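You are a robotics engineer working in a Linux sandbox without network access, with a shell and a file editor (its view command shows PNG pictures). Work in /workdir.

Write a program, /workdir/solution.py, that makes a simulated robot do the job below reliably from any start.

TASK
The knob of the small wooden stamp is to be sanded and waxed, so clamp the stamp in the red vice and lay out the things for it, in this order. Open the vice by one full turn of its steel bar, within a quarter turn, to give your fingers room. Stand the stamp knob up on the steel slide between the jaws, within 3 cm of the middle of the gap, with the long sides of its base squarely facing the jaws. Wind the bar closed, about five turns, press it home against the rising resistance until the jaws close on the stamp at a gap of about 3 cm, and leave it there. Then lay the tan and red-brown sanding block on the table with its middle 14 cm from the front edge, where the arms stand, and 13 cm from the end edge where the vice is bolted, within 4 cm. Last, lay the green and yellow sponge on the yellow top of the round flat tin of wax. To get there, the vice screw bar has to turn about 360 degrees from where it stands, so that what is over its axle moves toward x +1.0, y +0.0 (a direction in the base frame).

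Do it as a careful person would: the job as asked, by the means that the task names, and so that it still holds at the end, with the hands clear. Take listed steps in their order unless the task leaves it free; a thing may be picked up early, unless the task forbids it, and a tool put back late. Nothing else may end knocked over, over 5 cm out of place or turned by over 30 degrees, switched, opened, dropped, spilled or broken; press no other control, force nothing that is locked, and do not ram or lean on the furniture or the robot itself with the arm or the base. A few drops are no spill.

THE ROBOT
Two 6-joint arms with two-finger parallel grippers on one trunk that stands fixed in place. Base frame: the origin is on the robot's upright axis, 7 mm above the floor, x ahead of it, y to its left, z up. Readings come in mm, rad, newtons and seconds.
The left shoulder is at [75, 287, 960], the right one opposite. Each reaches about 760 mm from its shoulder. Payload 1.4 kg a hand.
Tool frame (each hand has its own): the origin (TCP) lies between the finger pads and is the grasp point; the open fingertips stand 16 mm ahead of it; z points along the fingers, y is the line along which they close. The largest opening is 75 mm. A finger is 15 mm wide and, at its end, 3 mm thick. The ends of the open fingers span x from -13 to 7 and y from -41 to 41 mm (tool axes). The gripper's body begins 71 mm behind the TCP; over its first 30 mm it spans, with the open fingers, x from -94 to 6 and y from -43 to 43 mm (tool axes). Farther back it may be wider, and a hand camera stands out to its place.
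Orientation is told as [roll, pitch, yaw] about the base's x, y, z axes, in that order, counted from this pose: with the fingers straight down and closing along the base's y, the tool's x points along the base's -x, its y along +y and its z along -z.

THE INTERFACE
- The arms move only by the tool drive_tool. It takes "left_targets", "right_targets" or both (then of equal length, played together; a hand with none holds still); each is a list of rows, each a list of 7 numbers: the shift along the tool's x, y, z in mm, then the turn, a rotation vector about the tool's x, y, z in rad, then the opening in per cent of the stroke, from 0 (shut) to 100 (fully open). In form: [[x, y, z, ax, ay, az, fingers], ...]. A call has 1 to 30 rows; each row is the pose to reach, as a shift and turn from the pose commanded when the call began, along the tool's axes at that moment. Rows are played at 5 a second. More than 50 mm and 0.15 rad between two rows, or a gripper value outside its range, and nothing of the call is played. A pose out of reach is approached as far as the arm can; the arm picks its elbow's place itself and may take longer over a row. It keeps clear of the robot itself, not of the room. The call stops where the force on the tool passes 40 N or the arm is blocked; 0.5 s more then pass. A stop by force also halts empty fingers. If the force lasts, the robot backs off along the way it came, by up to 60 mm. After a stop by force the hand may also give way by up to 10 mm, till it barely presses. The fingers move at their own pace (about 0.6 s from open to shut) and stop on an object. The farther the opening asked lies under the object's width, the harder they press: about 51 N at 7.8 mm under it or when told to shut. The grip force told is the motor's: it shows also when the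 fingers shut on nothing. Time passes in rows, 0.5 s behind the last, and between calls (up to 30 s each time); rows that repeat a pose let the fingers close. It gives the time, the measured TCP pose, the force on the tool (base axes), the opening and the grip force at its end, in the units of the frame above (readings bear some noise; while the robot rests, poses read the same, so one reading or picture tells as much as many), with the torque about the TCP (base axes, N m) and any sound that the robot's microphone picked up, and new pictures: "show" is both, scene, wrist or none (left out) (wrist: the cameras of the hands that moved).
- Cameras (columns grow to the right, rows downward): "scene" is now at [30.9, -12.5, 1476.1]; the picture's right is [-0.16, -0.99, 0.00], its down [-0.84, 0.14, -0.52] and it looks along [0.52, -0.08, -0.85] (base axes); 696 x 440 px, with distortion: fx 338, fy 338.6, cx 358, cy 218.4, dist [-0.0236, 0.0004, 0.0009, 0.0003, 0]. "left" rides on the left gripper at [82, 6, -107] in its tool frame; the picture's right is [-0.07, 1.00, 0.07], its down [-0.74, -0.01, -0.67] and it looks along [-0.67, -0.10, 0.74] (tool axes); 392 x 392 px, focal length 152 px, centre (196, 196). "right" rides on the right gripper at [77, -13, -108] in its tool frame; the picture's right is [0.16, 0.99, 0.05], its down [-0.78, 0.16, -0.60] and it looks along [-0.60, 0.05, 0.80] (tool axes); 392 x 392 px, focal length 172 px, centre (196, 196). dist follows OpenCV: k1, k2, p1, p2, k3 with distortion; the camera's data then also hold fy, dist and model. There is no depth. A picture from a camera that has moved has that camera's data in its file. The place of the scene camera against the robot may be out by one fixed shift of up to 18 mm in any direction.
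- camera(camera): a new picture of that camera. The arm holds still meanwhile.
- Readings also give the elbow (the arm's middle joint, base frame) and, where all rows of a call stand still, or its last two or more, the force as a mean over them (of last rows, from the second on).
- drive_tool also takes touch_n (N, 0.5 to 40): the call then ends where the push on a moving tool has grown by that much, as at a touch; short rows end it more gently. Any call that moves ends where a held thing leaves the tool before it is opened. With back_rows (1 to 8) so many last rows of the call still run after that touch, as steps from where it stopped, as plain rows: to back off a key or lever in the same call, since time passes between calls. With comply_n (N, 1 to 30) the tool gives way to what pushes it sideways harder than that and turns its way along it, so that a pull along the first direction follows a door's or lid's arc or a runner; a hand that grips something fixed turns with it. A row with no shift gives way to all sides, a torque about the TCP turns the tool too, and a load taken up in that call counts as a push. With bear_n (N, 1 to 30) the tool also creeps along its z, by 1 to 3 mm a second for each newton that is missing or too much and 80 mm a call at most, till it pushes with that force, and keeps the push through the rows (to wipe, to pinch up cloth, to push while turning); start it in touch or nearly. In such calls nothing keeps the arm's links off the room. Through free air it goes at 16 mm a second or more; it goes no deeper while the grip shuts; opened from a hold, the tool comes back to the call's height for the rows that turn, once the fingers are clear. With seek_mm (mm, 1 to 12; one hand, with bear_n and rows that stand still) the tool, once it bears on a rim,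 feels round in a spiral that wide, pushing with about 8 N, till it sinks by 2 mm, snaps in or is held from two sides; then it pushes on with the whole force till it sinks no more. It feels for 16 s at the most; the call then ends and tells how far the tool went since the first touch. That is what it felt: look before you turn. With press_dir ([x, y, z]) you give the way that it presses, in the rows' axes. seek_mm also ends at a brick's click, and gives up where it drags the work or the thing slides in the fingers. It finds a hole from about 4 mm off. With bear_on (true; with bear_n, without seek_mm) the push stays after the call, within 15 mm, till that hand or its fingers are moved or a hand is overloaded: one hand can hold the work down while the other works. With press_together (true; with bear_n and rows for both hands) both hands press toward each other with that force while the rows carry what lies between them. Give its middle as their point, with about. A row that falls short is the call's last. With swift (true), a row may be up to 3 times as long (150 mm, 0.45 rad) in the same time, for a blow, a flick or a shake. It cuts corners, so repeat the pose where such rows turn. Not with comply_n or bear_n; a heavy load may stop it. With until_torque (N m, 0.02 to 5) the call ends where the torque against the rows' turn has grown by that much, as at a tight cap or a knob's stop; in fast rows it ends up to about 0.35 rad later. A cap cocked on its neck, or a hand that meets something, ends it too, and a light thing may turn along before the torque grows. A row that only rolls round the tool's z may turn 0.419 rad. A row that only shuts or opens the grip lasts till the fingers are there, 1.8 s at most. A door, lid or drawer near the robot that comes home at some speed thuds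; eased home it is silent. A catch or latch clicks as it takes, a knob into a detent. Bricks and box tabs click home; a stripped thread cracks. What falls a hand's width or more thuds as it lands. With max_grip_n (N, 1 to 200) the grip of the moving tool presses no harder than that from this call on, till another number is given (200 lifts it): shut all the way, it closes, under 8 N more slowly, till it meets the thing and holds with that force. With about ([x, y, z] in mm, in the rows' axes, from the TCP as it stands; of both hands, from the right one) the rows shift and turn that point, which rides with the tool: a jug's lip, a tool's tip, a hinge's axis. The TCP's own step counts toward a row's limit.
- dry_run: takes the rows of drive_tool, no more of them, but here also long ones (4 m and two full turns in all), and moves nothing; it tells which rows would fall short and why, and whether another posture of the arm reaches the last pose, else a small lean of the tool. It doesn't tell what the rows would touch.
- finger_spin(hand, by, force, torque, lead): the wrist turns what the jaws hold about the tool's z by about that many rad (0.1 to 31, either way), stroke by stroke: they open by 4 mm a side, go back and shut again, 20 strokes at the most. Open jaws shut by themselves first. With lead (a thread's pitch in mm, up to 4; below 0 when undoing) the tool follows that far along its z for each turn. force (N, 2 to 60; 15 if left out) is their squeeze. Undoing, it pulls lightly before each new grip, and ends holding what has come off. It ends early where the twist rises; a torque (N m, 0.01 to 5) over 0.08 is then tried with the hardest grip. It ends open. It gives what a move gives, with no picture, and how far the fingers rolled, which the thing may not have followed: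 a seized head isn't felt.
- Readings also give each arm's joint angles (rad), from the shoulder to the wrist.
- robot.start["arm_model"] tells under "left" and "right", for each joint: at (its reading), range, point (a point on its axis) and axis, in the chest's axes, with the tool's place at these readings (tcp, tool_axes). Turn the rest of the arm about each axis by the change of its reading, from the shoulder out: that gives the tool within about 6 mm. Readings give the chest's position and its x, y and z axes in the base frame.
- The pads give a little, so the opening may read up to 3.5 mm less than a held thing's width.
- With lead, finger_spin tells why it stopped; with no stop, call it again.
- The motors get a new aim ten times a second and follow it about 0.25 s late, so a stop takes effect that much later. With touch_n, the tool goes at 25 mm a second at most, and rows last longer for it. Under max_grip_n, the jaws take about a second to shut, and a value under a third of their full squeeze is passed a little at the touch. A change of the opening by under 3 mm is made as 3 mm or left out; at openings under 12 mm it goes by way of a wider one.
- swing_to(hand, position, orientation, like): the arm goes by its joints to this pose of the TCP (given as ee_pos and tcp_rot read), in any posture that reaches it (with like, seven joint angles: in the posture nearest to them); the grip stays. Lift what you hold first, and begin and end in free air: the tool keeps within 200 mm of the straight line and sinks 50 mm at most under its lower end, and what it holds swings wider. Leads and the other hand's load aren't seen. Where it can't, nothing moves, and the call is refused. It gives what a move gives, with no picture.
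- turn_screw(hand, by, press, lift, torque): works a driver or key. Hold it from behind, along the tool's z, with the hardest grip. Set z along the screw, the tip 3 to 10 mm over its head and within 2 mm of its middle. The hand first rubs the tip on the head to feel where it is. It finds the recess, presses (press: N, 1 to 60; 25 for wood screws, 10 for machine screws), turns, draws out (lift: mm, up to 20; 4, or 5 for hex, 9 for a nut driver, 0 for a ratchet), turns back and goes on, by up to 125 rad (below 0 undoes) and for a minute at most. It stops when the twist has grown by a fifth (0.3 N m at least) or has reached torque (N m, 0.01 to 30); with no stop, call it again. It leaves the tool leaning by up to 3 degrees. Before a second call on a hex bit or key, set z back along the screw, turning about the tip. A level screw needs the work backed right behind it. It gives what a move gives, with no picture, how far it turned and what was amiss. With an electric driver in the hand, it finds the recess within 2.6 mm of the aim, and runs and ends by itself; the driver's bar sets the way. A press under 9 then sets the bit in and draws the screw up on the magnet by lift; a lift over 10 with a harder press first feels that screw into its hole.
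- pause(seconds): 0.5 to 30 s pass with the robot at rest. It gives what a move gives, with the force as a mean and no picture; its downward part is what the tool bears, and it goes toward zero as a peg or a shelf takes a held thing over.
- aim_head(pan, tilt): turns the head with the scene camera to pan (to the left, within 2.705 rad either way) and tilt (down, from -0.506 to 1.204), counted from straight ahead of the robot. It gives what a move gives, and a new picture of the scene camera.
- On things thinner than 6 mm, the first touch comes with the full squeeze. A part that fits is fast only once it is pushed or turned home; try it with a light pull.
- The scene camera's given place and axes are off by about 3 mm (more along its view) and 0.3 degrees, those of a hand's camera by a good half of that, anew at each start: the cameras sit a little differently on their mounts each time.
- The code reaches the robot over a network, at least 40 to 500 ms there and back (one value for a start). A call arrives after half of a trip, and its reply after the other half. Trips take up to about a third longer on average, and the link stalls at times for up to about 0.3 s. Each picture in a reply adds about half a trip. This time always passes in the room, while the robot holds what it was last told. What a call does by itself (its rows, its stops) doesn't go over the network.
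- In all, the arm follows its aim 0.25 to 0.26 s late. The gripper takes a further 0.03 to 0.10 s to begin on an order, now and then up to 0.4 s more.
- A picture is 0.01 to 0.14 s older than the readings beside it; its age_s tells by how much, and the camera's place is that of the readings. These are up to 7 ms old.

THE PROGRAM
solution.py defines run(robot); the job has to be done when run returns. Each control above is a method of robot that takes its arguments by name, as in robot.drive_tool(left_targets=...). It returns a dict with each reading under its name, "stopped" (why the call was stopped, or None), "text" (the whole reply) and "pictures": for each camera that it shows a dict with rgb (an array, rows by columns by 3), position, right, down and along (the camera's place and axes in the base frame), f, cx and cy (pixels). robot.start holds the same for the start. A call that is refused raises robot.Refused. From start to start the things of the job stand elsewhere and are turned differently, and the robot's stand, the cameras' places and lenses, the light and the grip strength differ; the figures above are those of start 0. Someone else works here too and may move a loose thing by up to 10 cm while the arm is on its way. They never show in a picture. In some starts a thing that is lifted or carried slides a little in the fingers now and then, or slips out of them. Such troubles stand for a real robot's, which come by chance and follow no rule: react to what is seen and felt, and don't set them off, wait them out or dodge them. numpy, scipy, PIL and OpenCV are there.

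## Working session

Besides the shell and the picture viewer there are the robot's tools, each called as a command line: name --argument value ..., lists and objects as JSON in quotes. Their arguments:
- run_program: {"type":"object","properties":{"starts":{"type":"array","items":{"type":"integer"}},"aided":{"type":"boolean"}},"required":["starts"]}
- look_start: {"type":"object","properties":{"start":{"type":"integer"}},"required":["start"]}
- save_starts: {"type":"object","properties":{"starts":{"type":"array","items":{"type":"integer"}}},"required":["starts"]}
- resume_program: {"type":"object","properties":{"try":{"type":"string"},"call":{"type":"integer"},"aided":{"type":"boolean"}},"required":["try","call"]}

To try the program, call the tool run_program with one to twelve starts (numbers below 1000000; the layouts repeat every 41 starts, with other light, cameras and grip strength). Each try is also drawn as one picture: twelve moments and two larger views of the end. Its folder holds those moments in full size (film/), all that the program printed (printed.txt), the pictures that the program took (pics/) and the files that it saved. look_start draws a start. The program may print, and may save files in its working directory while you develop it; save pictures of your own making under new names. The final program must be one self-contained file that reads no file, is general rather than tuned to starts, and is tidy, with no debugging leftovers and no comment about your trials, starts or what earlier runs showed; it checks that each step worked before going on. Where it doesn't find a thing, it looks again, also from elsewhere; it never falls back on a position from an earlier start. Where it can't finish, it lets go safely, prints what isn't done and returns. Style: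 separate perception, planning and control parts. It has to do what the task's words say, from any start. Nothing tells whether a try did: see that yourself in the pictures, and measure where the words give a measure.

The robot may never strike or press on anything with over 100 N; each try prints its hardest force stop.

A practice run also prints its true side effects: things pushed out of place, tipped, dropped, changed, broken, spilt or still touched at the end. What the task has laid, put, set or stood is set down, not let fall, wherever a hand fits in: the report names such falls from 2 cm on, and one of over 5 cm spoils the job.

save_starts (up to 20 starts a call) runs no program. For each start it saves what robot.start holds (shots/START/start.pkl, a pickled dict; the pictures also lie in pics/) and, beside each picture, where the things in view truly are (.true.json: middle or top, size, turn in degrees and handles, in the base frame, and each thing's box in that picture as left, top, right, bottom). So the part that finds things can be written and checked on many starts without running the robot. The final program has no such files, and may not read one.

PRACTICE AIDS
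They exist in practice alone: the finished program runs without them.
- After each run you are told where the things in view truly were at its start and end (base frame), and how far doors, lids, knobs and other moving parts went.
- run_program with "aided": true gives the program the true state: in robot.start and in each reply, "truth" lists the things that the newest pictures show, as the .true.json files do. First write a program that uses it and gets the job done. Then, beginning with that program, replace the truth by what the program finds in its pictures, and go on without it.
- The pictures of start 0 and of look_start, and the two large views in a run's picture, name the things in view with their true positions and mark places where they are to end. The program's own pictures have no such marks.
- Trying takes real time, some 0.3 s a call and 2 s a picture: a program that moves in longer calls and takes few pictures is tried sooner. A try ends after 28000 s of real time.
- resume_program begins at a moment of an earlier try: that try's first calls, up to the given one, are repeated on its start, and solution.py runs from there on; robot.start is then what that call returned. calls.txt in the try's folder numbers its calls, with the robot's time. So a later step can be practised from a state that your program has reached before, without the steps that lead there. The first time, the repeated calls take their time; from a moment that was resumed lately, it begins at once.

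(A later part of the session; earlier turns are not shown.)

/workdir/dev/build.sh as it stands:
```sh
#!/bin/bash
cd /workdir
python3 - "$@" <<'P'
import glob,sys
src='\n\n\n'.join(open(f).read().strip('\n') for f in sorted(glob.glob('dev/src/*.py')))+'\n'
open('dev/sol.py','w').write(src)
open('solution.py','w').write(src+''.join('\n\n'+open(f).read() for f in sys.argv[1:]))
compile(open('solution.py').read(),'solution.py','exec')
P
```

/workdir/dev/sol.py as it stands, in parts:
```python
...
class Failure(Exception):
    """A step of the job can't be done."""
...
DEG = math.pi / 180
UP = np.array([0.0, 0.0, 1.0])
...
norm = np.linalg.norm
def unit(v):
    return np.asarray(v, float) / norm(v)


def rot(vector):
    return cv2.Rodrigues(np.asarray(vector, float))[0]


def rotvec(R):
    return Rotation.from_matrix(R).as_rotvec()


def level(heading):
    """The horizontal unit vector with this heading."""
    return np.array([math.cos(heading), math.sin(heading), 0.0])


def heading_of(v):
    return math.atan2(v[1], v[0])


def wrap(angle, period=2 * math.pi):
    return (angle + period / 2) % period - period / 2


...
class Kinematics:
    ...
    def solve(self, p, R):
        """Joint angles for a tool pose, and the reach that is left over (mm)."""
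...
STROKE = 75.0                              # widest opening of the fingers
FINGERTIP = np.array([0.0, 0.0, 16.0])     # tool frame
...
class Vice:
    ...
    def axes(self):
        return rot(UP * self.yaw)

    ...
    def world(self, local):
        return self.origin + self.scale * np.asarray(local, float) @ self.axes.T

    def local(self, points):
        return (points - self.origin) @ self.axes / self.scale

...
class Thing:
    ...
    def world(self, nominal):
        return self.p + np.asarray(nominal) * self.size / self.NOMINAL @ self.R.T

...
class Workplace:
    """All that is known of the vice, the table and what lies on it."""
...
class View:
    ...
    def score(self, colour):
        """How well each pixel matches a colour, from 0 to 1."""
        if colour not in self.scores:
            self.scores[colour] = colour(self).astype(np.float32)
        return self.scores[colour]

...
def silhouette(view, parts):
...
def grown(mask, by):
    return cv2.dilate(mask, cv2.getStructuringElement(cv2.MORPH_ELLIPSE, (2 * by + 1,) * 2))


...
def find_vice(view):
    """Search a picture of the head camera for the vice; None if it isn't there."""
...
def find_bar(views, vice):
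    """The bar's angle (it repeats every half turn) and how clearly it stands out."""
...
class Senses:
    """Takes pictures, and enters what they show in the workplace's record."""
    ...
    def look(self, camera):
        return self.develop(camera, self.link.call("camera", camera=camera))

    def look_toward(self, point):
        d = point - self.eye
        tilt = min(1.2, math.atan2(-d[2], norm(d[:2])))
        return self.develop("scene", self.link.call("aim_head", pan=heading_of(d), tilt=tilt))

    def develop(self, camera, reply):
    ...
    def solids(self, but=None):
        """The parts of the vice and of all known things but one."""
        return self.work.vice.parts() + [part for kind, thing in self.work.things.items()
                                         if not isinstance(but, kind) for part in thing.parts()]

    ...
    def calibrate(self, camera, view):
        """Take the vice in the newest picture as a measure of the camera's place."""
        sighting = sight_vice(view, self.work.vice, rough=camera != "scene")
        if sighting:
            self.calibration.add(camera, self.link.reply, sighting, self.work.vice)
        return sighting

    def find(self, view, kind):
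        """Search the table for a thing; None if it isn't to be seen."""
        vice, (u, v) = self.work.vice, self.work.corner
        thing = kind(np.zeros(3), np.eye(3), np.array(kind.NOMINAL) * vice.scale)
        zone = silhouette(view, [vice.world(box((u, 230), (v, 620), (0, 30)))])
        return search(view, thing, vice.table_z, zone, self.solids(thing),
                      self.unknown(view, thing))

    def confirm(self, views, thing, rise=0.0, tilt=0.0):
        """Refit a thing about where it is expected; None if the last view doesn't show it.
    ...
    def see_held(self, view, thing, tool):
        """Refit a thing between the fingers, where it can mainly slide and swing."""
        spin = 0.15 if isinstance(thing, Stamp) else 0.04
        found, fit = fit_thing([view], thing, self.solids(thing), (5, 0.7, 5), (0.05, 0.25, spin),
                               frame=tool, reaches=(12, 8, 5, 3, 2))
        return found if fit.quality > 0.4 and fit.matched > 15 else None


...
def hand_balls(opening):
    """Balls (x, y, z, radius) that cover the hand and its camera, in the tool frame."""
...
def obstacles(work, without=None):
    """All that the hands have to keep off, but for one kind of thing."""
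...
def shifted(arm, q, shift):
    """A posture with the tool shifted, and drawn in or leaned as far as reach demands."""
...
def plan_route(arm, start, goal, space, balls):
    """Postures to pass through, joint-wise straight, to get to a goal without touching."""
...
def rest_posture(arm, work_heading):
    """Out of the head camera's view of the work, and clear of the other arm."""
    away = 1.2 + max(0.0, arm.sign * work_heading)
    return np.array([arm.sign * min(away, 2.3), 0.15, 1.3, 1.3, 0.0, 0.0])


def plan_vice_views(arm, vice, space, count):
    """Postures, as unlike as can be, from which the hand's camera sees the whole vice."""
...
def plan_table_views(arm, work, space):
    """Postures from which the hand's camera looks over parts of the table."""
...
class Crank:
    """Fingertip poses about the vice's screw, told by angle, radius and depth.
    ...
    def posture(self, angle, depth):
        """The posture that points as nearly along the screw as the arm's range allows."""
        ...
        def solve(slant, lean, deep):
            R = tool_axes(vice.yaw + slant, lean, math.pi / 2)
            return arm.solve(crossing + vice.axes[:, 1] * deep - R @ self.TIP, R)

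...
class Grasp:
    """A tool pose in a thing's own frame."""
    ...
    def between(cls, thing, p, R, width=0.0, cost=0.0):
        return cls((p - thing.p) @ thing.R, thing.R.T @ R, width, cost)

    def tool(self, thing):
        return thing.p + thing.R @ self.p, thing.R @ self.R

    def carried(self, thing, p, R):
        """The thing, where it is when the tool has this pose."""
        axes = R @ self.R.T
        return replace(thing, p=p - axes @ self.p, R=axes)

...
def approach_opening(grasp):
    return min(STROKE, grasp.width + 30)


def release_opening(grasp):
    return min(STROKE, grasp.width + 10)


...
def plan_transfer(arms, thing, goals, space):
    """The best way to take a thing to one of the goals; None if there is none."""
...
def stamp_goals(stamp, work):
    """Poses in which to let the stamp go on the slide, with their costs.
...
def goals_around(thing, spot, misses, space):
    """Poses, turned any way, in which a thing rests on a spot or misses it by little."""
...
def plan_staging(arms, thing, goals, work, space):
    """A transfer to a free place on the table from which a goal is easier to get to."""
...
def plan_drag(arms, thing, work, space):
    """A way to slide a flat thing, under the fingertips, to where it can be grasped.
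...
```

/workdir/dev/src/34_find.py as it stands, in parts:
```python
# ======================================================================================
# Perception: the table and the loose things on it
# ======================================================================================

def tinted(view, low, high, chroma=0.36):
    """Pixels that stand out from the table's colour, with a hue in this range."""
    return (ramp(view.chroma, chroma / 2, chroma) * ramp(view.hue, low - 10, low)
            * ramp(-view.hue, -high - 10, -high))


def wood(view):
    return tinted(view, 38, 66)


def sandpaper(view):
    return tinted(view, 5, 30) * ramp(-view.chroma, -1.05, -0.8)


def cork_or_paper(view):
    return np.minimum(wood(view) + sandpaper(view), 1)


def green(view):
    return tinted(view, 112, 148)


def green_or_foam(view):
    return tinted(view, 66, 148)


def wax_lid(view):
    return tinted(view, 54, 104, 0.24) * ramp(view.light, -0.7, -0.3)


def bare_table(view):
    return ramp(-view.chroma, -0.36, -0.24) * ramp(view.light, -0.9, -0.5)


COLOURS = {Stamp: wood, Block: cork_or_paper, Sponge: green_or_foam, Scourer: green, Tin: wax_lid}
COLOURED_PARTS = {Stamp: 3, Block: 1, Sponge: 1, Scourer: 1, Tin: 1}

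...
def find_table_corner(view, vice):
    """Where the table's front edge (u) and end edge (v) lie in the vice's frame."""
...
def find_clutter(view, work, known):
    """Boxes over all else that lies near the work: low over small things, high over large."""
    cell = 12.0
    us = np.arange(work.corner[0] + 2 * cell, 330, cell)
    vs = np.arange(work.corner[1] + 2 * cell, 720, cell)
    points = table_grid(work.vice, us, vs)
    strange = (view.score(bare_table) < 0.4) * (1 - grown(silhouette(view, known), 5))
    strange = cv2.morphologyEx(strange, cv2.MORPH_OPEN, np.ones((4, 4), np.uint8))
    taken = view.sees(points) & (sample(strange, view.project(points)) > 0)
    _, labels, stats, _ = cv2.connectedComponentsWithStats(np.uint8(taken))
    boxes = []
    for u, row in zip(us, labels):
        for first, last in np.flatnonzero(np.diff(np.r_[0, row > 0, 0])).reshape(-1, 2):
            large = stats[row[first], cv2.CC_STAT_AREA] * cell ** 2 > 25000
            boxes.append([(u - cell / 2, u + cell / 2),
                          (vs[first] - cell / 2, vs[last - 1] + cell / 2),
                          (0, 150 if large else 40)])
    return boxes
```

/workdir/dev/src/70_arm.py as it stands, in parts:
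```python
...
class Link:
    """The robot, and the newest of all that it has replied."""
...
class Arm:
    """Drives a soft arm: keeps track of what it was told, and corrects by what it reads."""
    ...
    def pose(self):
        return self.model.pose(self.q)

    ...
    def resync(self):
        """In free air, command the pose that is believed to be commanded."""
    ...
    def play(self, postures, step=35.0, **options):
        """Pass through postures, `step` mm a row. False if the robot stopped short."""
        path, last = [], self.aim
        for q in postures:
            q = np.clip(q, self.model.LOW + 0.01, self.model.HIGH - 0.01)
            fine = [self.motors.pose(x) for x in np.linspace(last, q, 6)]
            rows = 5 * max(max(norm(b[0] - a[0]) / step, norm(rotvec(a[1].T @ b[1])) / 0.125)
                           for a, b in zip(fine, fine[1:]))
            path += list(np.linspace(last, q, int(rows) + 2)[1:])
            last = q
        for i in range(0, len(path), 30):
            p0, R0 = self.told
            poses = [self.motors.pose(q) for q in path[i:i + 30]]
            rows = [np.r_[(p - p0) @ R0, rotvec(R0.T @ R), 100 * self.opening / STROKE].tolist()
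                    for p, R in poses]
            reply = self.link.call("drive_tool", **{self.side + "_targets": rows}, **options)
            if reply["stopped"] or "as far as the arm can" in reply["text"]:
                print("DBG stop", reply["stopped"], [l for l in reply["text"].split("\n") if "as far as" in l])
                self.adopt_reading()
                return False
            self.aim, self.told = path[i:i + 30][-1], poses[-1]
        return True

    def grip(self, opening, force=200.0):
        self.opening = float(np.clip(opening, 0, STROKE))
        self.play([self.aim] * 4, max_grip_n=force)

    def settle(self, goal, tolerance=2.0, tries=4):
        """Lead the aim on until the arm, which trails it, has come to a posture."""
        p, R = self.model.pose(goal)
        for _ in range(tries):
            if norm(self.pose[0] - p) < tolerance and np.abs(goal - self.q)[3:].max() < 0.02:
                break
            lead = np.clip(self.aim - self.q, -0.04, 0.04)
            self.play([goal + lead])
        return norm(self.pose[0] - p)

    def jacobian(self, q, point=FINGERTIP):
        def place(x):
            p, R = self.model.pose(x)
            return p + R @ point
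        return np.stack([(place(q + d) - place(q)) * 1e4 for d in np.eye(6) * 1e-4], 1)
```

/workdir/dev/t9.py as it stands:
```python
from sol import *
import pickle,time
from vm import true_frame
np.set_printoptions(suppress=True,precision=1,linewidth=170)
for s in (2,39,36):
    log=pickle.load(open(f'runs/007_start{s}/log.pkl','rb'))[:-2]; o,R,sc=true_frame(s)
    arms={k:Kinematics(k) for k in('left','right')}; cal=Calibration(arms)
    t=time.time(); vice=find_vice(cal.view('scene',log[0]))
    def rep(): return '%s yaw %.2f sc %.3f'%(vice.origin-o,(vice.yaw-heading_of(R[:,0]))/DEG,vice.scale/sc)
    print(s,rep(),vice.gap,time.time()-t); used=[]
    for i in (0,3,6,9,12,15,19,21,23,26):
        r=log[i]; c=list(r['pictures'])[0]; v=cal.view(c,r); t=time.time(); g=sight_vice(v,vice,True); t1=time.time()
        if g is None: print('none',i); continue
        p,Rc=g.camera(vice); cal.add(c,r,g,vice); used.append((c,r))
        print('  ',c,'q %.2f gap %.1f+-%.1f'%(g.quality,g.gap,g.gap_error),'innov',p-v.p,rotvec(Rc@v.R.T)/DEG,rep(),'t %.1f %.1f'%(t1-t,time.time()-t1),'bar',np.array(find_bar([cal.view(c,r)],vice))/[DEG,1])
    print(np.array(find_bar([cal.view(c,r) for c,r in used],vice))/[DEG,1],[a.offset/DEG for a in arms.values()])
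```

View /workdir/pics/m.png

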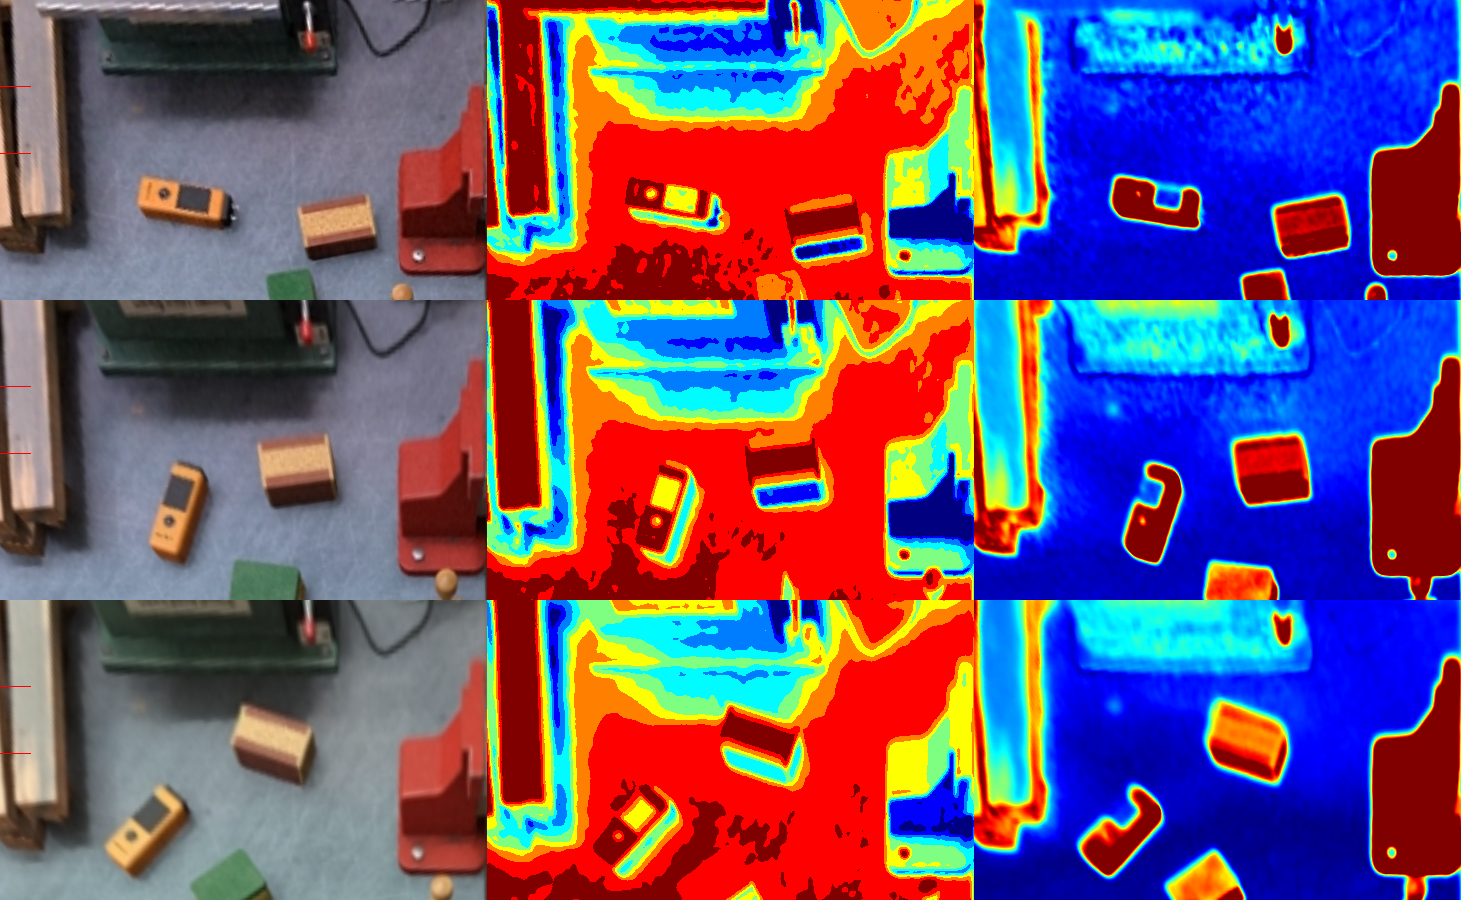

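```bash
cd /workdir && python3 - <<'P'
f='dev/src/34_find.py'; s=open(f).read()
old=s[s.index("    strange = (view.score(bare_table) < 0.4)"):s.index("    taken = view.sees")]
s=s.replace(old,'''    rest, dark = 1 - grown(silhouette(view, known), 5), view.light < -0.7
    strange = cv2.morphologyEx(rest * (view.chroma > np.where(dark, 0.18, 0.3)), cv2.MORPH_OPEN,
                               np.ones((4, 4), np.uint8))
    strange |= grown(strange, 9) * dark * rest
''')
open(f,'w').write(s)

f='dev/src/70_arm.py'; s=open(f).read()
old=s[s.index("    def grip(self"):]
s=s.replace(old,'''    def grip(self, opening, force=200.0):
        self.opening = float(np.clip(opening, 0, STROKE))
        self.play([self.aim] * 5, max_grip_n=force)

    def travel(self, goal, space, balls=None, step=35.0):
        balls = hand_balls(self.opening) if balls is None else balls
        return self.play(plan_route(self.model, self.aim, goal, space, balls), step)

    def nudge(self, goal, step=12.0):
        """Aim past a near posture by as much as the arm now trails its aim."""
        return self.play([goal + np.clip(self.aim - self.q, -0.04, 0.04)], step)

    def settle(self, goal, tolerance=2.0, tries=4):
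        """Come to a near posture by short nudges. Returns how far the tool is left from it."""
        p = self.model.pose(goal)[0]
        for q in np.linspace(self.q, goal, int(norm(self.pose[0] - p) / 20) + 2)[1:-1]:
            self.nudge(q)
        for _ in range(tries):
            if norm(self.pose[0] - p) < tolerance and np.abs(goal - self.q)[3:].max() < 0.025:
                break
            self.nudge(goal)
        return norm(self.pose[0] - p)

    def give(self, q):
        """How far each joint yields to a newton at the fingertips, along each axis."""
        def tip(x):
            p, R = self.model.pose(x)
            return p + R @ FINGERTIP

        levers = np.array([(tip(q + d) - tip(q)) * 1e4 for d in np.eye(6) * 1e-4])
        return levers / self.STIFFNESS[:, None]

    def push(self):
        """The force of the fingertips, reckoned from how far the arm trails its aim."""
        return np.linalg.lstsq(self.give(self.q), self.aim - self.q, rcond=None)[0]

    def bear(self, postures, force):
        """Pass through postures in which the fingertips touch, pushing with a force."""
        return self.play([q + self.give(q) @ force for q in postures], step=10)
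''')
s=s.replace('''print("DBG stop", reply["stopped"], [l for l in reply["text"].split("\\n") if "as far as" in l])
                ''','')
open(f,'w').write(s)

open('dev/src/72_winder.py','w').write('''# ======================================================================================
# Control: winding the vice
# ======================================================================================

class Winder:
    """Turns the bar stroke by stroke, and checks each stroke with the hand's camera."""

    OPEN, CLOSE = 1, -1
    PRESS = 9.0     # N over the running force: the jaws are home

    def __init__(self, arm, senses, work):
        self.arm, self.senses, self.work, self.vice = arm, senses, work, work.vice
        self.crank = Crank(arm.model, work.vice)
        self.forces = []

    def wind(self, sense, turn):
        """Turn the bar by an angle, or until it resists. Returns how far it went."""
        arm, crank = self.arm, self.crank
        arm.grip(0)
        start = crank.posture(crank.stroke(sense, turn)[1], crank.CLEAR)
        arm.travel(shifted(arm.model, start, 50 * UP - 20 * self.vice.axes[:, 1]),
                   obstacles(self.work))
        arm.play([start])
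        turned, misses = 0.0, 0
        while turn - turned > 20 * DEG:
            went, resisted = self.stroke(sense, turn - turned)
            turned += went
            if resisted:
                break
            misses += went < 10 * DEG
            if misses > 4:
                raise Failure("the bar doesn't follow the fingers")
        return turned

    def stroke(self, sense, turn):
        """One stroke. Returns how far the bar went, and whether it ended by resisting."""
        arm, crank, vice = self.arm, self.crank, self.vice
        spoke, first, last = crank.stroke(sense, turn)
        arc = np.linspace(crank.place(arm.q)[0], first, 5)[1:]
        arm.play([crank.posture(angle, crank.CLEAR) for angle in arc])
        arm.settle(crank.posture(first, crank.CLEAR), 4)
        arm.nudge(crank.posture(first, crank.DEPTH), step=15)
        angle, resisted = self.push_round(sense, last)
        behind = angle - sense * 14 * DEG
        arm.play([crank.posture(behind, depth) for depth in (crank.DEPTH, crank.CLEAR)], step=20)
        went = self.see_turn(sense, max(0.0, sense * (angle - spoke) + crank.TRAIL))
        vice.bar += sense * went
        vice.gap += sense * went * vice.PITCH / (2 * math.pi)
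        return went, resisted

    def push_round(self, sense, last):
        """Follow the circle up to an angle. Returns the angle reached, and if the bar resisted."""
        arm, crank = self.arm, self.crank
        for _ in range(45):
            angle = crank.place(arm.q)[0]
            force = arm.push() @ self.vice.spoke(angle + sense * math.pi / 2)
            extra = force - np.median([3.5] * 5 + self.forces)
            self.forces.append(force)
            left = sense * (last - angle)
            if extra > self.PRESS:
                return angle, True
            if left < 5 * DEG:
                break
            ahead = angle + sense * min(left, (18 if extra < 3.5 else 9) * DEG)
            if not arm.play([crank.posture(ahead, crank.DEPTH) + arm.aim - arm.q], step=12):
                break
        return crank.place(arm.q)[0], False

    def see_turn(self, sense, expected):
        """How far the bar is seen to have turned; the fingers' way settles the half turns."""
        gap = self.vice.gap + sense * expected * self.vice.PITCH / (2 * math.pi)
        views = []
        for camera in (self.arm.side, "scene"):
            views.append(self.senses.look(camera))
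            angle, clarity = find_bar(views, replace(self.vice, gap=gap))
            short = wrap(expected - sense * (angle - self.vice.bar) - 80 * DEG, math.pi) + 80 * DEG
            if abs(short) < 10 * DEG:
                return expected - short
        return expected - short if clarity > 1.3 and short < expected + 10 * DEG else expected
''')

open('dev/src/74_mover.py','w').write('''# ======================================================================================
# Control: moving the loose things
# ======================================================================================

class Mover:
    """Takes, carries, sets down and drags things. Each method tells whether it got through."""

    SQUEEZE = {Stamp: 35.0, Block: 30.0, Sponge: 12.0}     # N

    def __init__(self, arms, senses, work):
        self.arms, self.senses, self.work = arms, senses, work
        self.held = None        # arm, grasp, and the thing as it lay

    def close_in(self, arm, thing, touch):
        """Come to hover over a thing, placing it by the hand's camera on the way.

        `touch(thing)` gives the posture in which the hand is to meet it. Returns the thing
        as last seen, or None if it isn't where it was.
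        """
        q = touch(thing)
        vantage = shifted(arm.model, q, 45 * UP - 50 * arm.model.pose(q)[1][:, 2])
        arm.travel(vantage, obstacles(self.work))
        views = [self.senses.look(arm.side)]
        thing = self.senses.confirm(views, thing, rise=3)
        if thing:
            arm.settle(shifted(arm.model, touch(thing), 42 * UP), 3)
            views.append(self.senses.look(arm.side))
            thing = self.senses.confirm(views, thing, rise=4)
        return thing and self.senses.confirm(views[1:], thing, rise=0.5)

    def withdraw(self, arm, height=50):
        arm.settle(shifted(arm.model, arm.q, height * UP), 10, 2)

    def take(self, transfer, thing):
        arm, grasp, kind = self.arms[transfer.arm.side], transfer.grasp, type(thing)

        def touch(seen):
            return arm.model.solve(*grasp.tool(seen))[0]

        arm.grip(approach_opening(grasp))
        thing = self.close_in(arm, thing, touch)
        if thing is None:
            return False
        self.work.things[kind] = thing
        arm.settle(shifted(arm.model, touch(thing), 32 * UP), 1.2, 5)
        if arm.settle(touch(thing)) < 7:
            self.held = arm, Grasp.between(thing, *arm.pose, grasp.width), thing
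            arm.grip(0, self.SQUEEZE[kind])
            if self.holding():
                arm.play([shifted(arm.model, arm.q, 45 * UP)], step=10)
                return self.holding()
            arm.grip(approach_opening(grasp))
        self.withdraw(arm)
        return False

    def holding(self):
        arm, grasp, _ = self.held
        if arm.width < 0.3 * grasp.width:
            self.held = None
        return self.held is not None

    def check_hold(self):
        """See how the held thing sits in the fingers."""
        if not self.holding():
            return False
        arm, grasp, thing = self.held
        view = self.senses.look(arm.side)
        seen = self.senses.see_held(view, grasp.carried(thing, *arm.pose), arm.pose)
        if seen:
            self.held = arm, Grasp.between(seen, *arm.pose, grasp.width), thing
        return True

    def posture_for(self, goal, shift=(0, 0, 0)):
        arm, grasp, _ = self.held
        return shifted(arm.model, arm.model.solve(*grasp.tool(goal))[0], np.array(shift))

    def carry(self, goal, shift):
        """Bring the held thing to hover that far from a goal."""
        arm, grasp, thing = self.held
        q = self.posture_for(goal, shift)
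        arm.travel(q, obstacles(self.work, type(thing)), grasp.balls(thing), step=22)
        if self.holding():
            arm.settle(q, 5, 2)
        return self.held is not None and self.check_hold()

    def set_down(self, goal, way):
        """Lead the held thing along a way of shifts from its goal, down to touch, and let go."""
        arm, grasp, thing = self.held
        for shift in way:
            arm.settle(self.posture_for(goal, shift), 1.5 if shift is way[-1] else 5)
        if not self.holding():
            return False
        lead, level_z = arm.aim - arm.q, grasp.tool(goal)[0][2]
        for height in np.arange(way[-1][2] - 6, -26, -4):
            before = arm.pose[0][2]
            arm.play([self.posture_for(goal, height * UP) + lead], step=8)
            above = arm.pose[0][2] - level_z
            if height < 0 and above - height > 5 and before - arm.pose[0][2] < 1.5:
                break
        arm.play([(arm.aim + arm.q + lead) / 2])
        arm.grip(release_opening(grasp))
        self.work.things[type(thing)] = grasp.carried(thing, *arm.pose)
        self.held = None
        self.withdraw(arm)
        return True

    def drag(self, model, postures, end, thing):
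        """Slide a thing along under the shut fingers."""
        arm = self.arms[model.side]
        arm.grip(0)

        def over(seen, q):
            p, R = model.pose(q)
            top = (0, 0, thing.NOMINAL[2])
            return model.solve(p + seen.world(top) - thing.world(top), R)[0]

        seen = self.close_in(arm, thing, lambda seen: over(seen, postures[0]))
        if seen is None:
            return False
        postures = [over(seen, q) for q in postures]
        arm.settle(shifted(model, postures[0], 12 * UP), 3)
        arm.bear(postures[:1], -3 * UP)
        arm.bear(postures[1:], 1.5 * unit(end.p - thing.p) - 3 * UP)
        arm.play([arm.q])
        self.work.things[type(thing)] = replace(end, size=seen.size)
        self.withdraw(arm)
        return True
''')

open('dev/src/80_job.py','w').write('''# ======================================================================================
# The job
# ======================================================================================

class Job:
    BLOCK_SPOT = (140, 130)     # from the table's front edge and from its end edge

    def __init__(self, robot):
        self.link, self.work = Link(robot), Workplace()
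        self.arms = {side: Arm(self.link, side) for side in ("right", "left")}
        self.models = [arm.model for arm in self.arms.values()]
        self.senses = Senses(self.link, {model.side: model for model in self.models}, self.work)
        self.mover = Mover(self.arms, self.senses, self.work)
        self.winder = None
        self.heading = robot.start["head pan, tilt"][0]

    def park(self):
        for arm in self.arms.values():
            rest = rest_posture(arm.model, self.heading)
            if np.abs(arm.aim - rest).max() > 0.3:
                arm.travel(rest, obstacles(self.work))
                arm.resync()

    def overview(self):
        self.park()
        return self.senses.look_toward(self.work.vice.world([-130, 150, 0]))

    def table_views(self):
        """Views of the table, one after the other, from ever other places."""
        yield self.overview()
        yield self.senses.look_toward(self.work.spot(250, 400))
        for arm in self.arms.values():
            for q in plan_table_views(arm.model, self.work, obstacles(self.work)):
                arm.travel(q, obstacles(self.work))
                yield self.senses.look(arm.side)
            self.park()

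    def vice_views(self, arm, count):
        for q in plan_vice_views(arm.model, self.work.vice, obstacles(self.work), count):
            arm.travel(q, obstacles(self.work))
            yield self.senses.look(arm.side)

    def survey(self, view):
        """Enter all that a view shows on the table. Returns the kinds of thing seen."""
        seen = []
        for kind in (Tin, Sponge, Block, Stamp):
            known = self.work.things.get(kind)
            if known and known.p[2] > self.work.vice.table_z + 15 and known.tilt < 0.5:
                continue
            thing = self.senses.find(view, kind)
            if thing:
                self.work.things[kind] = thing
                seen.append(kind)
        return seen

    def locate(self, kind):
        self.work.things.pop(kind, None)
        for view in self.table_views():
            thing = self.senses.find(view, kind)
            if thing:
                self.work.things[kind] = thing
                return thing
        raise Failure(f"the {kind.NAME} isn't to be seen")

    def get_ready(self):
        """Clear the view, find the vice and all else, and calibrate the arms."""
        work, senses = self.work, self.senses
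        for arm in self.arms.values():
            arm.resync()
            lift = max(10, 1000 - arm.pose[0][2]) * UP
            arm.play([shifted(arm.model, arm.aim, lift), rest_posture(arm.model, self.heading)])
            arm.grip(0)
        for pan in (0, -0.5, 0.5, -1.0, 1.0):
            ahead = senses.eye + 450 * level(self.heading + pan) - 650 * UP
            work.vice = find_vice(senses.look_toward(ahead))
            if work.vice:
                break
        else:
            raise Failure("the vice isn't to be seen")
        self.heading = heading_of(work.vice.world([-130, 150, 0]))
        view = self.overview()
        senses.calibrate("scene", view)
        for target in ([-130, 150, 0], [-300, 50, 0], [-300, 300, 0]):
            view = senses.look_toward(work.vice.world(target))
            work.corner = find_table_corner(view, work.vice)
            if work.corner is not None:
                break
        else:
            raise Failure("the table's edges aren't to be seen")
        for kind in (Tin, Sponge, Block, Stamp):
            thing = senses.find(view, kind)
            if thing:
                work.things[kind] = thing
        work.clutter = find_clutter(view, work, senses.solids())
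        views, gaps = [], []
        for side, arm in self.arms.items():
            sightings = []
            for view in self.vice_views(arm, 5):
                sightings.append(senses.calibrate(side, view))
                views.append((side, self.link.reply))
            self.park()
            gaps += [sighting.gap for sighting in sightings if sighting]
            if sum(map(bool, sightings)) < 2:
                raise Failure(f"the {side} hand's camera doesn't see the vice")
        work.vice.gap = float(np.median(gaps))
        work.vice.bar, _ = find_bar([senses.develop(*view) for view in views], work.vice)
        self.survey(self.overview())
        self.winder = Winder(self.arms["right"], senses, work)

    def open_vice(self):
        turned = self.winder.wind(Winder.OPEN, 2 * math.pi)
        if abs(turned - 2 * math.pi) > 45 * DEG:
            raise Failure(f"the bar went {turned / DEG:.0f} degrees instead of a full turn")

    def bring(self, kind, goals, deliver):
        """Take a thing and `deliver` it to one of `goals(thing)`, until that tells it's there.

        A thing that can't be grasped where it lies is dragged nearer first, and one that
        can't be delivered in any grasp is first put down in a better place.
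        """
        mover = self.mover
        for _ in range(10):
            thing = self.locate(kind)
            space = obstacles(self.work, kind)
            options = goals(thing)
            transfer = plan_transfer(self.models, thing, options, space)
            if transfer:
                if mover.take(transfer, thing) and deliver(transfer.goal):
                    return
                continue
            transfer = plan_staging(self.models, thing, options, self.work, space)
            if transfer:
                if mover.take(transfer, thing):
                    self.lay_down(transfer.goal)
                continue
            drag = plan_drag(self.models, thing, self.work, space)
            if drag is None:
                raise Failure(f"the {kind.NAME} lies out of the hands' reach")
            mover.drag(*drag, thing)
        raise Failure(f"the {kind.NAME} doesn't get to its place")

    def lay_down(self, goal):
        return self.mover.carry(goal, 35 * UP) and self.mover.set_down(goal, [12 * UP])

    def stand_stamp(self):
        vice, mover = self.work.vice, self.mover

        def deliver(goal):
            mid_gap = vice.axes[:, 1] * vice.scale * (-vice.gap / 2 - 3 - vice.local(goal.p)[1])
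            return (mover.carry(goal, mid_gap + 85 * UP)
                    and mover.set_down(goal, [mid_gap + 22 * UP, 10 * UP]) and self.stamp_stands())

        self.bring(Stamp, lambda stamp: stamp_goals(stamp, self.work), deliver)

    def stamp_stands(self):
        vice = self.work.vice
        views = [self.overview(), *self.vice_views(self.arms["right"], 1)]
        stamp = self.work.things[Stamp]
        stamp = self.senses.confirm(views, replace(stamp, R=rot(UP * stamp.yaw)), 2, 0.1)
        return True

    def close_vice(self):
        vice = self.work.vice
        before = vice.gap
        self.winder.wind(Winder.CLOSE, 2 * math.pi * (vice.gap - 23) / vice.PITCH)
        if not 24 < vice.gap < 34:
            raise Failure(f"the jaws stopped {vice.gap * vice.scale:.0f} mm apart")
        self.work.things[Stamp].p += vice.axes[:, 1] * (before - vice.gap) * vice.scale
        self.stamp_stands()

    def lay_block(self):
        spot = self.work.spot(*self.BLOCK_SPOT)

        def goals(block):
            return goals_around(block, spot, (10, 20), obstacles(self.work, Block))

        def deliver(goal):
            return self.lay_down(goal) and norm((self.locate(Block).middle - spot)[:2]) < 27

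        self.bring(Block, goals, deliver)

    def lay_sponge(self):
        def goals(sponge):
            tin = self.locate(Tin)
            return goals_around(sponge, tin.p + tin.size[2] * UP, (), obstacles(self.work, Sponge))

        self.bring(Sponge, goals, self.lay_down)
        self.overview()

    def stand_clear(self):
        self.park()


def run(robot):
    job = Job(robot)
    steps = [("finding the work", job.get_ready), ("opening the vice", job.open_vice),
             ("standing the stamp in the vice", job.stand_stamp),
             ("closing the vice", job.close_vice), ("laying out the sanding block", job.lay_block),
             ("laying the sponge on the tin", job.lay_sponge)]
    try:
        while steps:
            steps[0][1]()
            steps.pop(0)
        print("The job is done.")
    except (Failure, robot.Refused) as trouble:
        print(f"Stopped: {trouble}. Not done: {', '.join(name for name, _ in steps)}.")
    job.stand_clear()
''')
open('dev/dbg.py','w').write('''import pickle,time
np.set_printoptions(suppress=True,precision=1,linewidth=200)
LOG=[]; G={'T':{},'n':0}
NAMES={Stamp:'grade stamp',Block:'sanding block',Sponge:'scouring sponge',Scourer:'scouring sponge',Tin:'tin of table wax'}
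def P(*a): print('#%d'%G['n'],*a)
def after(C,name):
    def deco(h):
        f=getattr(C,name) if C else globals()[name]
        def w(*a,**k):
            r=f(*a,**k)
            try: h(r,*a,**k)
            except Exception as e: print('DBGERR',name,repr(e))
            return r
        if C: setattr(C,name,w)
        else: globals()[name]=w
    return deco
@after(Link,'call')
def _(r,s,c,**k):
    G['n']+=1; G['T'].update({x['name']:x for x in r.get('truth',[])})
    if c=='drive_tool' and (r['stopped'] or 'as far as the arm can' in r['text']): P('STOP',r['stopped'],[l[:150] for l in r['text'].split('\\n') if 'as far as' in l])
    snd=[l for l in r['text'].split('\\n') if 'sound' in l or 'heard' in l]
    if snd: P(snd)
def tv(t):
    if t is None: return None
    v=G['job'].work.vice; T=G['T'].get(NAMES[type(t)]) if 'truth' in G['job'].link.reply else None
    o='%s y%.0f t%.0f'%(v.local(t.p).round().astype(int),wrap(t.yaw-v.yaw,np.pi)/DEG,t.tilt/DEG)
    if T: o+=' err%s'%(t.middle-T['centre']).round().astype(int)+(' %.0f t%.0f'%(wrap(t.yaw/DEG-T['yaw'],180),T['tilt']) if 'yaw' in T else '')
    return o
@after(None,'fit_thing')
def _(r,*a,**k): G['q']='q%.2f m%d'%(r[1].quality,r[1].matched)
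@after(Senses,'develop')
def _(r,s,cam,rep):
    w=s.work; rep={**rep,'pictures':{cam:rep['pictures'][cam]}}
    LOG.append((G['n'],cam,rep,w.vice and dict(vars(w.vice)),{k.__name__:copy.deepcopy(vars(t)) for k,t in w.things.items()}))
@after(Senses,'find')
def _(r,s,v,K):
    if G['job'].winder or not r: P('find',K.NAME,tv(r))
@after(Senses,'confirm')
def _(r,s,v,t,*a,**k): P(' conf',len(v),t.NAME,G['q'],tv(r))
@after(Senses,'see_held')
def _(r,s,v,t,tool): P(' held',G['q'],tv(r),r and ((r.middle-t.middle)@tool[1],rotvec(r.R@t.R.T)@tool[1]/DEG))
@after(None,'find_bar')
def _(r,*a): G['bar']=r
@after(Winder,'see_turn')
def _(r,s,sense,e):
    now=G['T'].get('vice screw bar',{}).get('now'); n=G.get('nf',0); G['nf']=len(s.forces)
    print('[%.0f%+.0f c%.1f F%.0f%s]'%(r/DEG,(e-r)/DEG,G['bar'][1],max(s.forces[n:]),'' if now is None else ' %.0f%+.0f'%(now,wrap((s.vice.bar+sense*r)/DEG-now,180))),end='')
@after(Winder,'wind')
def _(r,s,*a): print(); P('wound %.0f gap %.1f'%(r/DEG,s.vice.gap),'Fmed %.1f'%np.median(s.forces),np.array(s.forces[-6:]))
@after(Mover,'take')
def _(r,s,tr,t): P('TAKE',t.NAME,tr.arm.side,'cost %.1f'%tr.cost,r,'width',s.arms[tr.arm.side].width,'of %.0f'%tr.grasp.width)
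@after(Mover,'set_down')
def _(r,s,g,w): P('SET',g.NAME,r,tv(s.work.things[type(g)]),'off',s.work.things[type(g)].p-g.p)
@after(Mover,'drag')
def _(r,s,m,p,e,t): P('DRAG',m.side,r,'%.0f mm %.0f'%(norm(e.p-t.p),wrap(e.yaw-t.yaw)/DEG),tv(e))
@after(Arm,'settle')
def _(r,s,g,tol=2,n=4):
    if r>tol+1.5: P(' settle %.1f/%.1f'%(r,tol),s.pose[0]-s.model.pose(g)[0])
@after(Job,'__init__')
def _(r,s,robot): G['job']=s
@after(Job,'get_ready')
def _(r,s):
    v=s.work.vice; T=G['T'].get('vice screw bar'); P('ready n%d scale %.3f gap %.1f bar %.0f'%(len(s.senses.calibration.records),v.scale,v.gap,v.bar/DEG),s.work.corner,T and v.hub-T['centre'])
_run=run
def run(robot):
    try: _run(robot)
    finally:
        j=G['job']; P('cpu %.0f'%time.process_time()); pickle.dump(dict(log=LOG,x=j.senses.calibration.x,corner=j.work.corner,clutter=j.work.clutter),open('log.pkl','wb'))
''')
P
dev/build.sh dev/dbg.py; df -h /workdir | tail -1
```

```text
/dev/vda        252G  2.1G   80G   3% /
```

run_program --starts '[0,36]' --aided true

```text
start 0: the program ran to its end; ended at 674 s after 489 calls; force stops 0; side effects: none; picture: runs/015_start0/film.png
truly, at the start (base frame, mm): vice screw bar middle [629.0, -172.0, 773.0], turned to 3400.0 degrees (shut 0.0, open 200.0); grade stamp middle [474.0, 54.0, 765.0], turned -44.0 degrees; vice jaw middle [627.0, -101.0, 795.0], slid to 53.5 (shut 0.0, open 76.0); sanding block middle [598.0, 148.0, 743.0], turned 102.0 degrees; right front corner of the table top [397.0, 154.0, 729.0], turned -88.0 degrees; scouring sponge middle [482.0, 204.0, 745.0]; tin of table wax middle [319.0, 289.0, 739.0], turned -86.0 degrees
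truly, at the end (base frame, mm): vice screw bar middle [629.0, -143.0, 773.0], turned to 1613.1 degrees (shut 0.0, open 200.0); grade stamp middle [627.0, -60.0, 824.0], turned 11.0 degrees; vice jaw middle [626.0, -73.0, 795.0], slid to 25.4 (shut 0.0, open 76.0); sanding block middle [416.0, 64.0, 743.0], turned 117.0 degrees; right front corner of the table top [397.0, 154.0, 729.0], turned -88.0 degrees; scouring sponge middle [321.0, 286.0, 764.0]; tin of table wax middle [319.0, 289.0, 739.0], turned -86.0 degrees
truly, parts that move: vice screw bar turns from 0 (shut) to 200 (open) degrees: 3400 at the start, 1613.1 to 3768.9 on the way, 1613.1 at the end; vice jaw slides from 0 (shut) to 76 (open) mm: 53.5 at the start, 25.4 to 59.3 on the way, 25.4 at the end; sander switch turns from -22 (shut) to 22 (open) degrees: -22 at the start, -22 to -22 on the way, -22 at the end; sanding disc turns from 0 (shut) to 360 (open) degrees: 0 at the start, 0 to 0 on the way, 0 at the end
1.4 F3 3534-4][156+10 c1.8 F8 3694-8][24+6 c1.4 F2 3714-4][47+0 c2.3 F3 3769-12]
#93 wound 359 gap 62.8 Fmed 2.3 [-0.4  1.4  2.2  3.   2.8  2.7]
#96 find stamp [-156  115    0] y-43 t0 err[-1 -3  1] 2 t0
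#99  conf 1 stamp q0.83 m95 [-159  115    0] y-46 t0 err[-3 -3  1] -1 t0
#103  conf 2 stamp q0.56 m144 [-158  114    1] y-46 t0 err[-2 -4  2] -1 t0
#103  conf 1 stamp q0.72 m103 [-157  114    1] y-46 t0 err[-2 -4  1] -1 t0
#110 TAKE stamp right cost 1.9 True width 27.0 of 28
#112  held q0.78 m95 [ -5 -34 155] y-0 t10 err[ 1 -1  0] -0 t8 (array([0.7, 0.3, 1.2]), array([-0.9,  2.1,  1.1]))
#127 SET stamp True [  1 -46  66] y0 t8 err[-4  2  4] -2 t0 off [0.8 0.9 1.7]
#132  conf 2 stamp q0.60 m54 None
[93-1 c1.4 F4 3665-1][164-2 c2.8 F4 3499+1][202-3 c1.7 F3 3298+0][166-1 c1.9 F3 3131+1][164-4 c3.1 F3 2973-5][22-1 c1.7 F2 2944+2][158+7 c1.5 F3 2781+7][24-1 c1.9 F2 2763+1][168-4 c1.8 F3 2599-3][166-1 c2.3 F3 2432-2][24+0 c1.9 F2 2404+2][170-4 c1.2 F3 2240-4][164+2 c2.0 F3 2070+2][26-0 c2.2 F2 2044+2][164+0 c1.9 F3 1880+2][204-2 c2.6 F3 1676+2][68+9 c1.6 F12 1613-3]
#409 wound 2147 gap 27.0 Fmed 2.0 [ 8.4  8.   7.5  8.5 10.1 12.2]
#414  conf 2 stamp q0.67 m45 [ -2 -17  65] y-3 t3 err[-6 -8  3] -13 t4
#417 find sanding block [-23 211   0] y-80 t0 err[-2 -3  1] -1 t0
#420  conf 1 sanding block q1.00 m105 [-23 208  -2] y-80 t0 err[-1 -6 -2] -1 t0
#425  conf 2 sanding block q0.96 m227 [-23 211   1] y-80 t0 err[-2 -4  1] -1 t0
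#425  conf 1 sanding block q0.96 m128 [-23 209   1] y-80 t0 err[-2 -5  1] -1 t0
#434 TAKE sanding block left cost 3.0 True width 57.2 of 58
#436  held q0.88 m91 [-223  132   41] y-65 t1 err[-2 -3  0] -1 t0 (array([ 0.2,  0.5, -1.3]), array([ 0.2,  0.6, -0.4]))
#447 SET sanding block True [-219  126    2] y-65 t1 err[-3 -4  1] -1 t0 off [ 2.5 -3.2  1.9]
#450 find sanding block [-218  127    0] y-65 t0 err[-2 -3  1] -1 t0
#451 find sponge [-145  273    0] y10 t0 err[-2 -3  0]
#452 find tin [-315  369    0] y35 t0 err[-1 -2  2] -57 t0
#455  conf 1 sponge q0.98 m93 [-144  274   -2] y10 t0 err[ 0 -2 -2]
#459  conf 2 sponge q0.92 m193 [-144  274   -1] y10 t0 err[-1 -2 -1]
#459  conf 1 sponge q0.86 m98 [-144  274   -1] y10 t0 err[-1 -2 -1]
#464  settle 3.0/1.2 [-1.8  1.6 -1.8]
#469 TAKE sponge left cost 2.0 True width 37.4 of 61
#471  held q0.45 m37 [-314  370   53] y11 t9 err[-2  1 -6] (array([2.9, 0.8, 6.5]), array([-2.6, -8.9, -1.4]))
#486 SET sponge True [-314  368    8] y10 t1 err[ -2   0 -12] off [  1.2  -1.2 -15.3]
The job is done.
#489 cpu 29

start 36: the program ran to its end; ended at 797 s after 560 calls; force stops 0; side effects: none; picture: runs/015_start36/film.png
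truly, at the start (base frame, mm): vice screw bar middle [748.0, -105.0, 850.0], turned to 3400.0 degrees (shut 0.0, open 200.0); grade stamp middle [565.0, 66.0, 842.0], turned -162.0 degrees; vice jaw middle [740.0, -30.0, 875.0], slid to 57.8 (shut 0.0, open 82.0); sanding block middle [789.0, 344.0, 819.0], turned -102.0 degrees; right front corner of the table top [468.0, 223.0, 803.0], turned -83.0 degrees; scouring sponge middle [564.0, 379.0, 820.0]; tin of table wax middle [391.0, 350.0, 814.0], turned -8.0 degrees; moisture meter power key middle [620.0, 530.0, 829.0], slid to -0.0 (shut 0.0, open 2.0); moisture meter middle [647.0, 511.0, 817.0], turned -35.0 degrees
truly, at the end (base frame, mm): vice screw bar middle [745.0, -75.0, 850.0], turned to 1618.1 degrees (shut 0.0, open 200.0); grade stamp middle [732.0, 12.0, 905.0], turned 178.0 degrees; vice jaw middle [736.0, 0.0, 875.0], slid to 27.5 (shut 0.0, open 82.0); sanding block middle [484.0, 118.0, 819.0], turned 179.0 degrees; right front corner of the table top [468.0, 223.0, 803.0], turned -83.0 degrees; scouring sponge middle [395.0, 353.0, 841.0]; tin of table wax middle [391.0, 350.0, 814.0], turned -8.0 degrees
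truly, parts that move: vice screw bar turns from 0 (shut) to 200 (open) degrees: 3400 at the start, 1618.1 to 3765.7 on the way, 1618.1 at the end; vice jaw slides from 0 (shut) to 82 (open) mm: 57.8 at the start, 27.5 to 64 on the way, 27.5 at the end; moisture meter power key slides from 0 (shut) to 2 (open) mm: -0 at the start, -0 to -0 on the way, -0 at the end; sander switch turns from -22 (shut) to 22 (open) degrees: -22 at the start, -22 to -22 on the way, -22 at the end; sanding disc turns from 0 (shut) to 360 (open) degrees: 0 at the start, 0 to 0 on the way, 0 at the end
1.9 13.5]
#134  conf 2 stamp q0.44 m49 None
[92+9 c2.9 F3 3672+2][156+8 c3.6 F4 3515+3][32+3 c2.1 F3 3487-1][152+9 c2.9 F5 3331+3][28+2 c1.7 F4 3308-2][158+6 c2.8 F3 3146+2][24+4 c1.6 F3 3126-2][164+2 c2.0 F4 2963-3][186+8 c3.1 F4 2774+0][162+3 c2.8 F4 2614-2][24+7 c2.1 F4 2587+1][162+3 c2.4 F3 2429-3][20+5 c2.0 F4 2406-0][162+3 c2.9 F3 2247-3][192+7 c2.1 F6 2053-1][156+6 c2.8 F3 1896-0][32+3 c1.5 F4 1867-3][160+5 c2.3 F3 1704+0][98+0 c1.0 F13 1618-12]
#439 wound 2160 gap 26.9 Fmed 2.6 [ 5.9  8.2  9.5 10.6 11.5 12.8]
#444  conf 2 stamp q0.49 m44 None
#447 find sanding block [ 93 303   0] y72 t0 err[-8  1 -4] 1 t0
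#450  conf 1 sanding block q0.98 m112 [ 93 306  -3] y71 t0 err[-8  4 -7] 0 t0
#454  conf 2 sanding block q0.66 m146 [ 98 303  -7] y71 t0 err[ -3   2 -12] 0 t0
#454  conf 1 sanding block q0.98 m104 [100 302  -7] y71 t0 err[  0   1 -12] 0 t0
#462 DRAG left True 117 mm -20 [-22 309   0] y52 t0 err[-22   7  -4] -0 t0
#465 find sanding block [ -9 303   0] y52 t0 err[-7  2 -4] 0 t0
#468  conf 1 sanding block q0.99 m108 [-10 305  -2] y52 t0 err[-9  5 -7] 0 t0
#472  conf 2 sanding block q0.98 m217 [-10 305  -4] y52 t0 err[-8  4 -9] 0 t0
#472  conf 1 sanding block q0.97 m109 [ -9 305  -4] y52 t0 err[-8  4 -9] 0 t0
#480 DRAG left True 40 mm 0 [-47 292   0] y52 t0 err[-16  -3  -4] 0 t0
#483 find sanding block [-38 296   0] y52 t0 err[-7  3 -4] -0 t0
#486  conf 1 sanding block q0.98 m108 [-36 300  -3] y52 t0 err[-6  7 -8] 0 t0
#491  conf 2 sanding block q0.82 m207 [-34 303  -3] y52 t0 err[-5 10 -9] 0 t0
#491  conf 1 sanding block q0.99 m142 [-33 304  -3] y52 t0 err[-4 12 -9] 0 t0
#496  settle 8.0/1.2 [-1.4 -0.4 -7.9]
#503 TAKE sanding block left cost 3.6 True width 61.2 of 63
#506  held q0.87 m111 [-237  123   38] y-9 t3 err[-4  0 -1] -0 t1 (array([-1.1, -0.3, -5.3]), array([-0.1, -2.5,  0.7]))
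#517 SET sanding block True [-230  120    3] y-8 t1 err[-5  3 -2] 0 t0 off [ 4.7 -1.1  3.4]
#520 find sanding block [-231  121    0] y-9 t0 err[-6  3 -4] -1 t0
#521 find sponge [-122  365    0] y-55 t0 err[-7  1 -4]
#522 find tin [-295  359    0] y-1 t0 err[-8  3 -2] 14 t0
#525  conf 1 sponge q0.94 m98 [-124  364   -4] y-55 t0 err[-9  1 -8]
#530  conf 2 sponge q0.88 m206 [-124  363   -5] y-55 t0 err[-9  0 -9]
#530  conf 1 sponge q0.83 m108 [-124  363   -5] y-55 t0 err[-9 -1 -9]
#540 TAKE sponge left cost 2.2 True width 44.9 of 66
#542  held q0.40 m45 None None
#557 SET sponge True [-292  359   17] y-40 t0 err[-9  0 -8] off [ 3.8  0.9 -7.1]
The job is done.
#560 cpu 39
```

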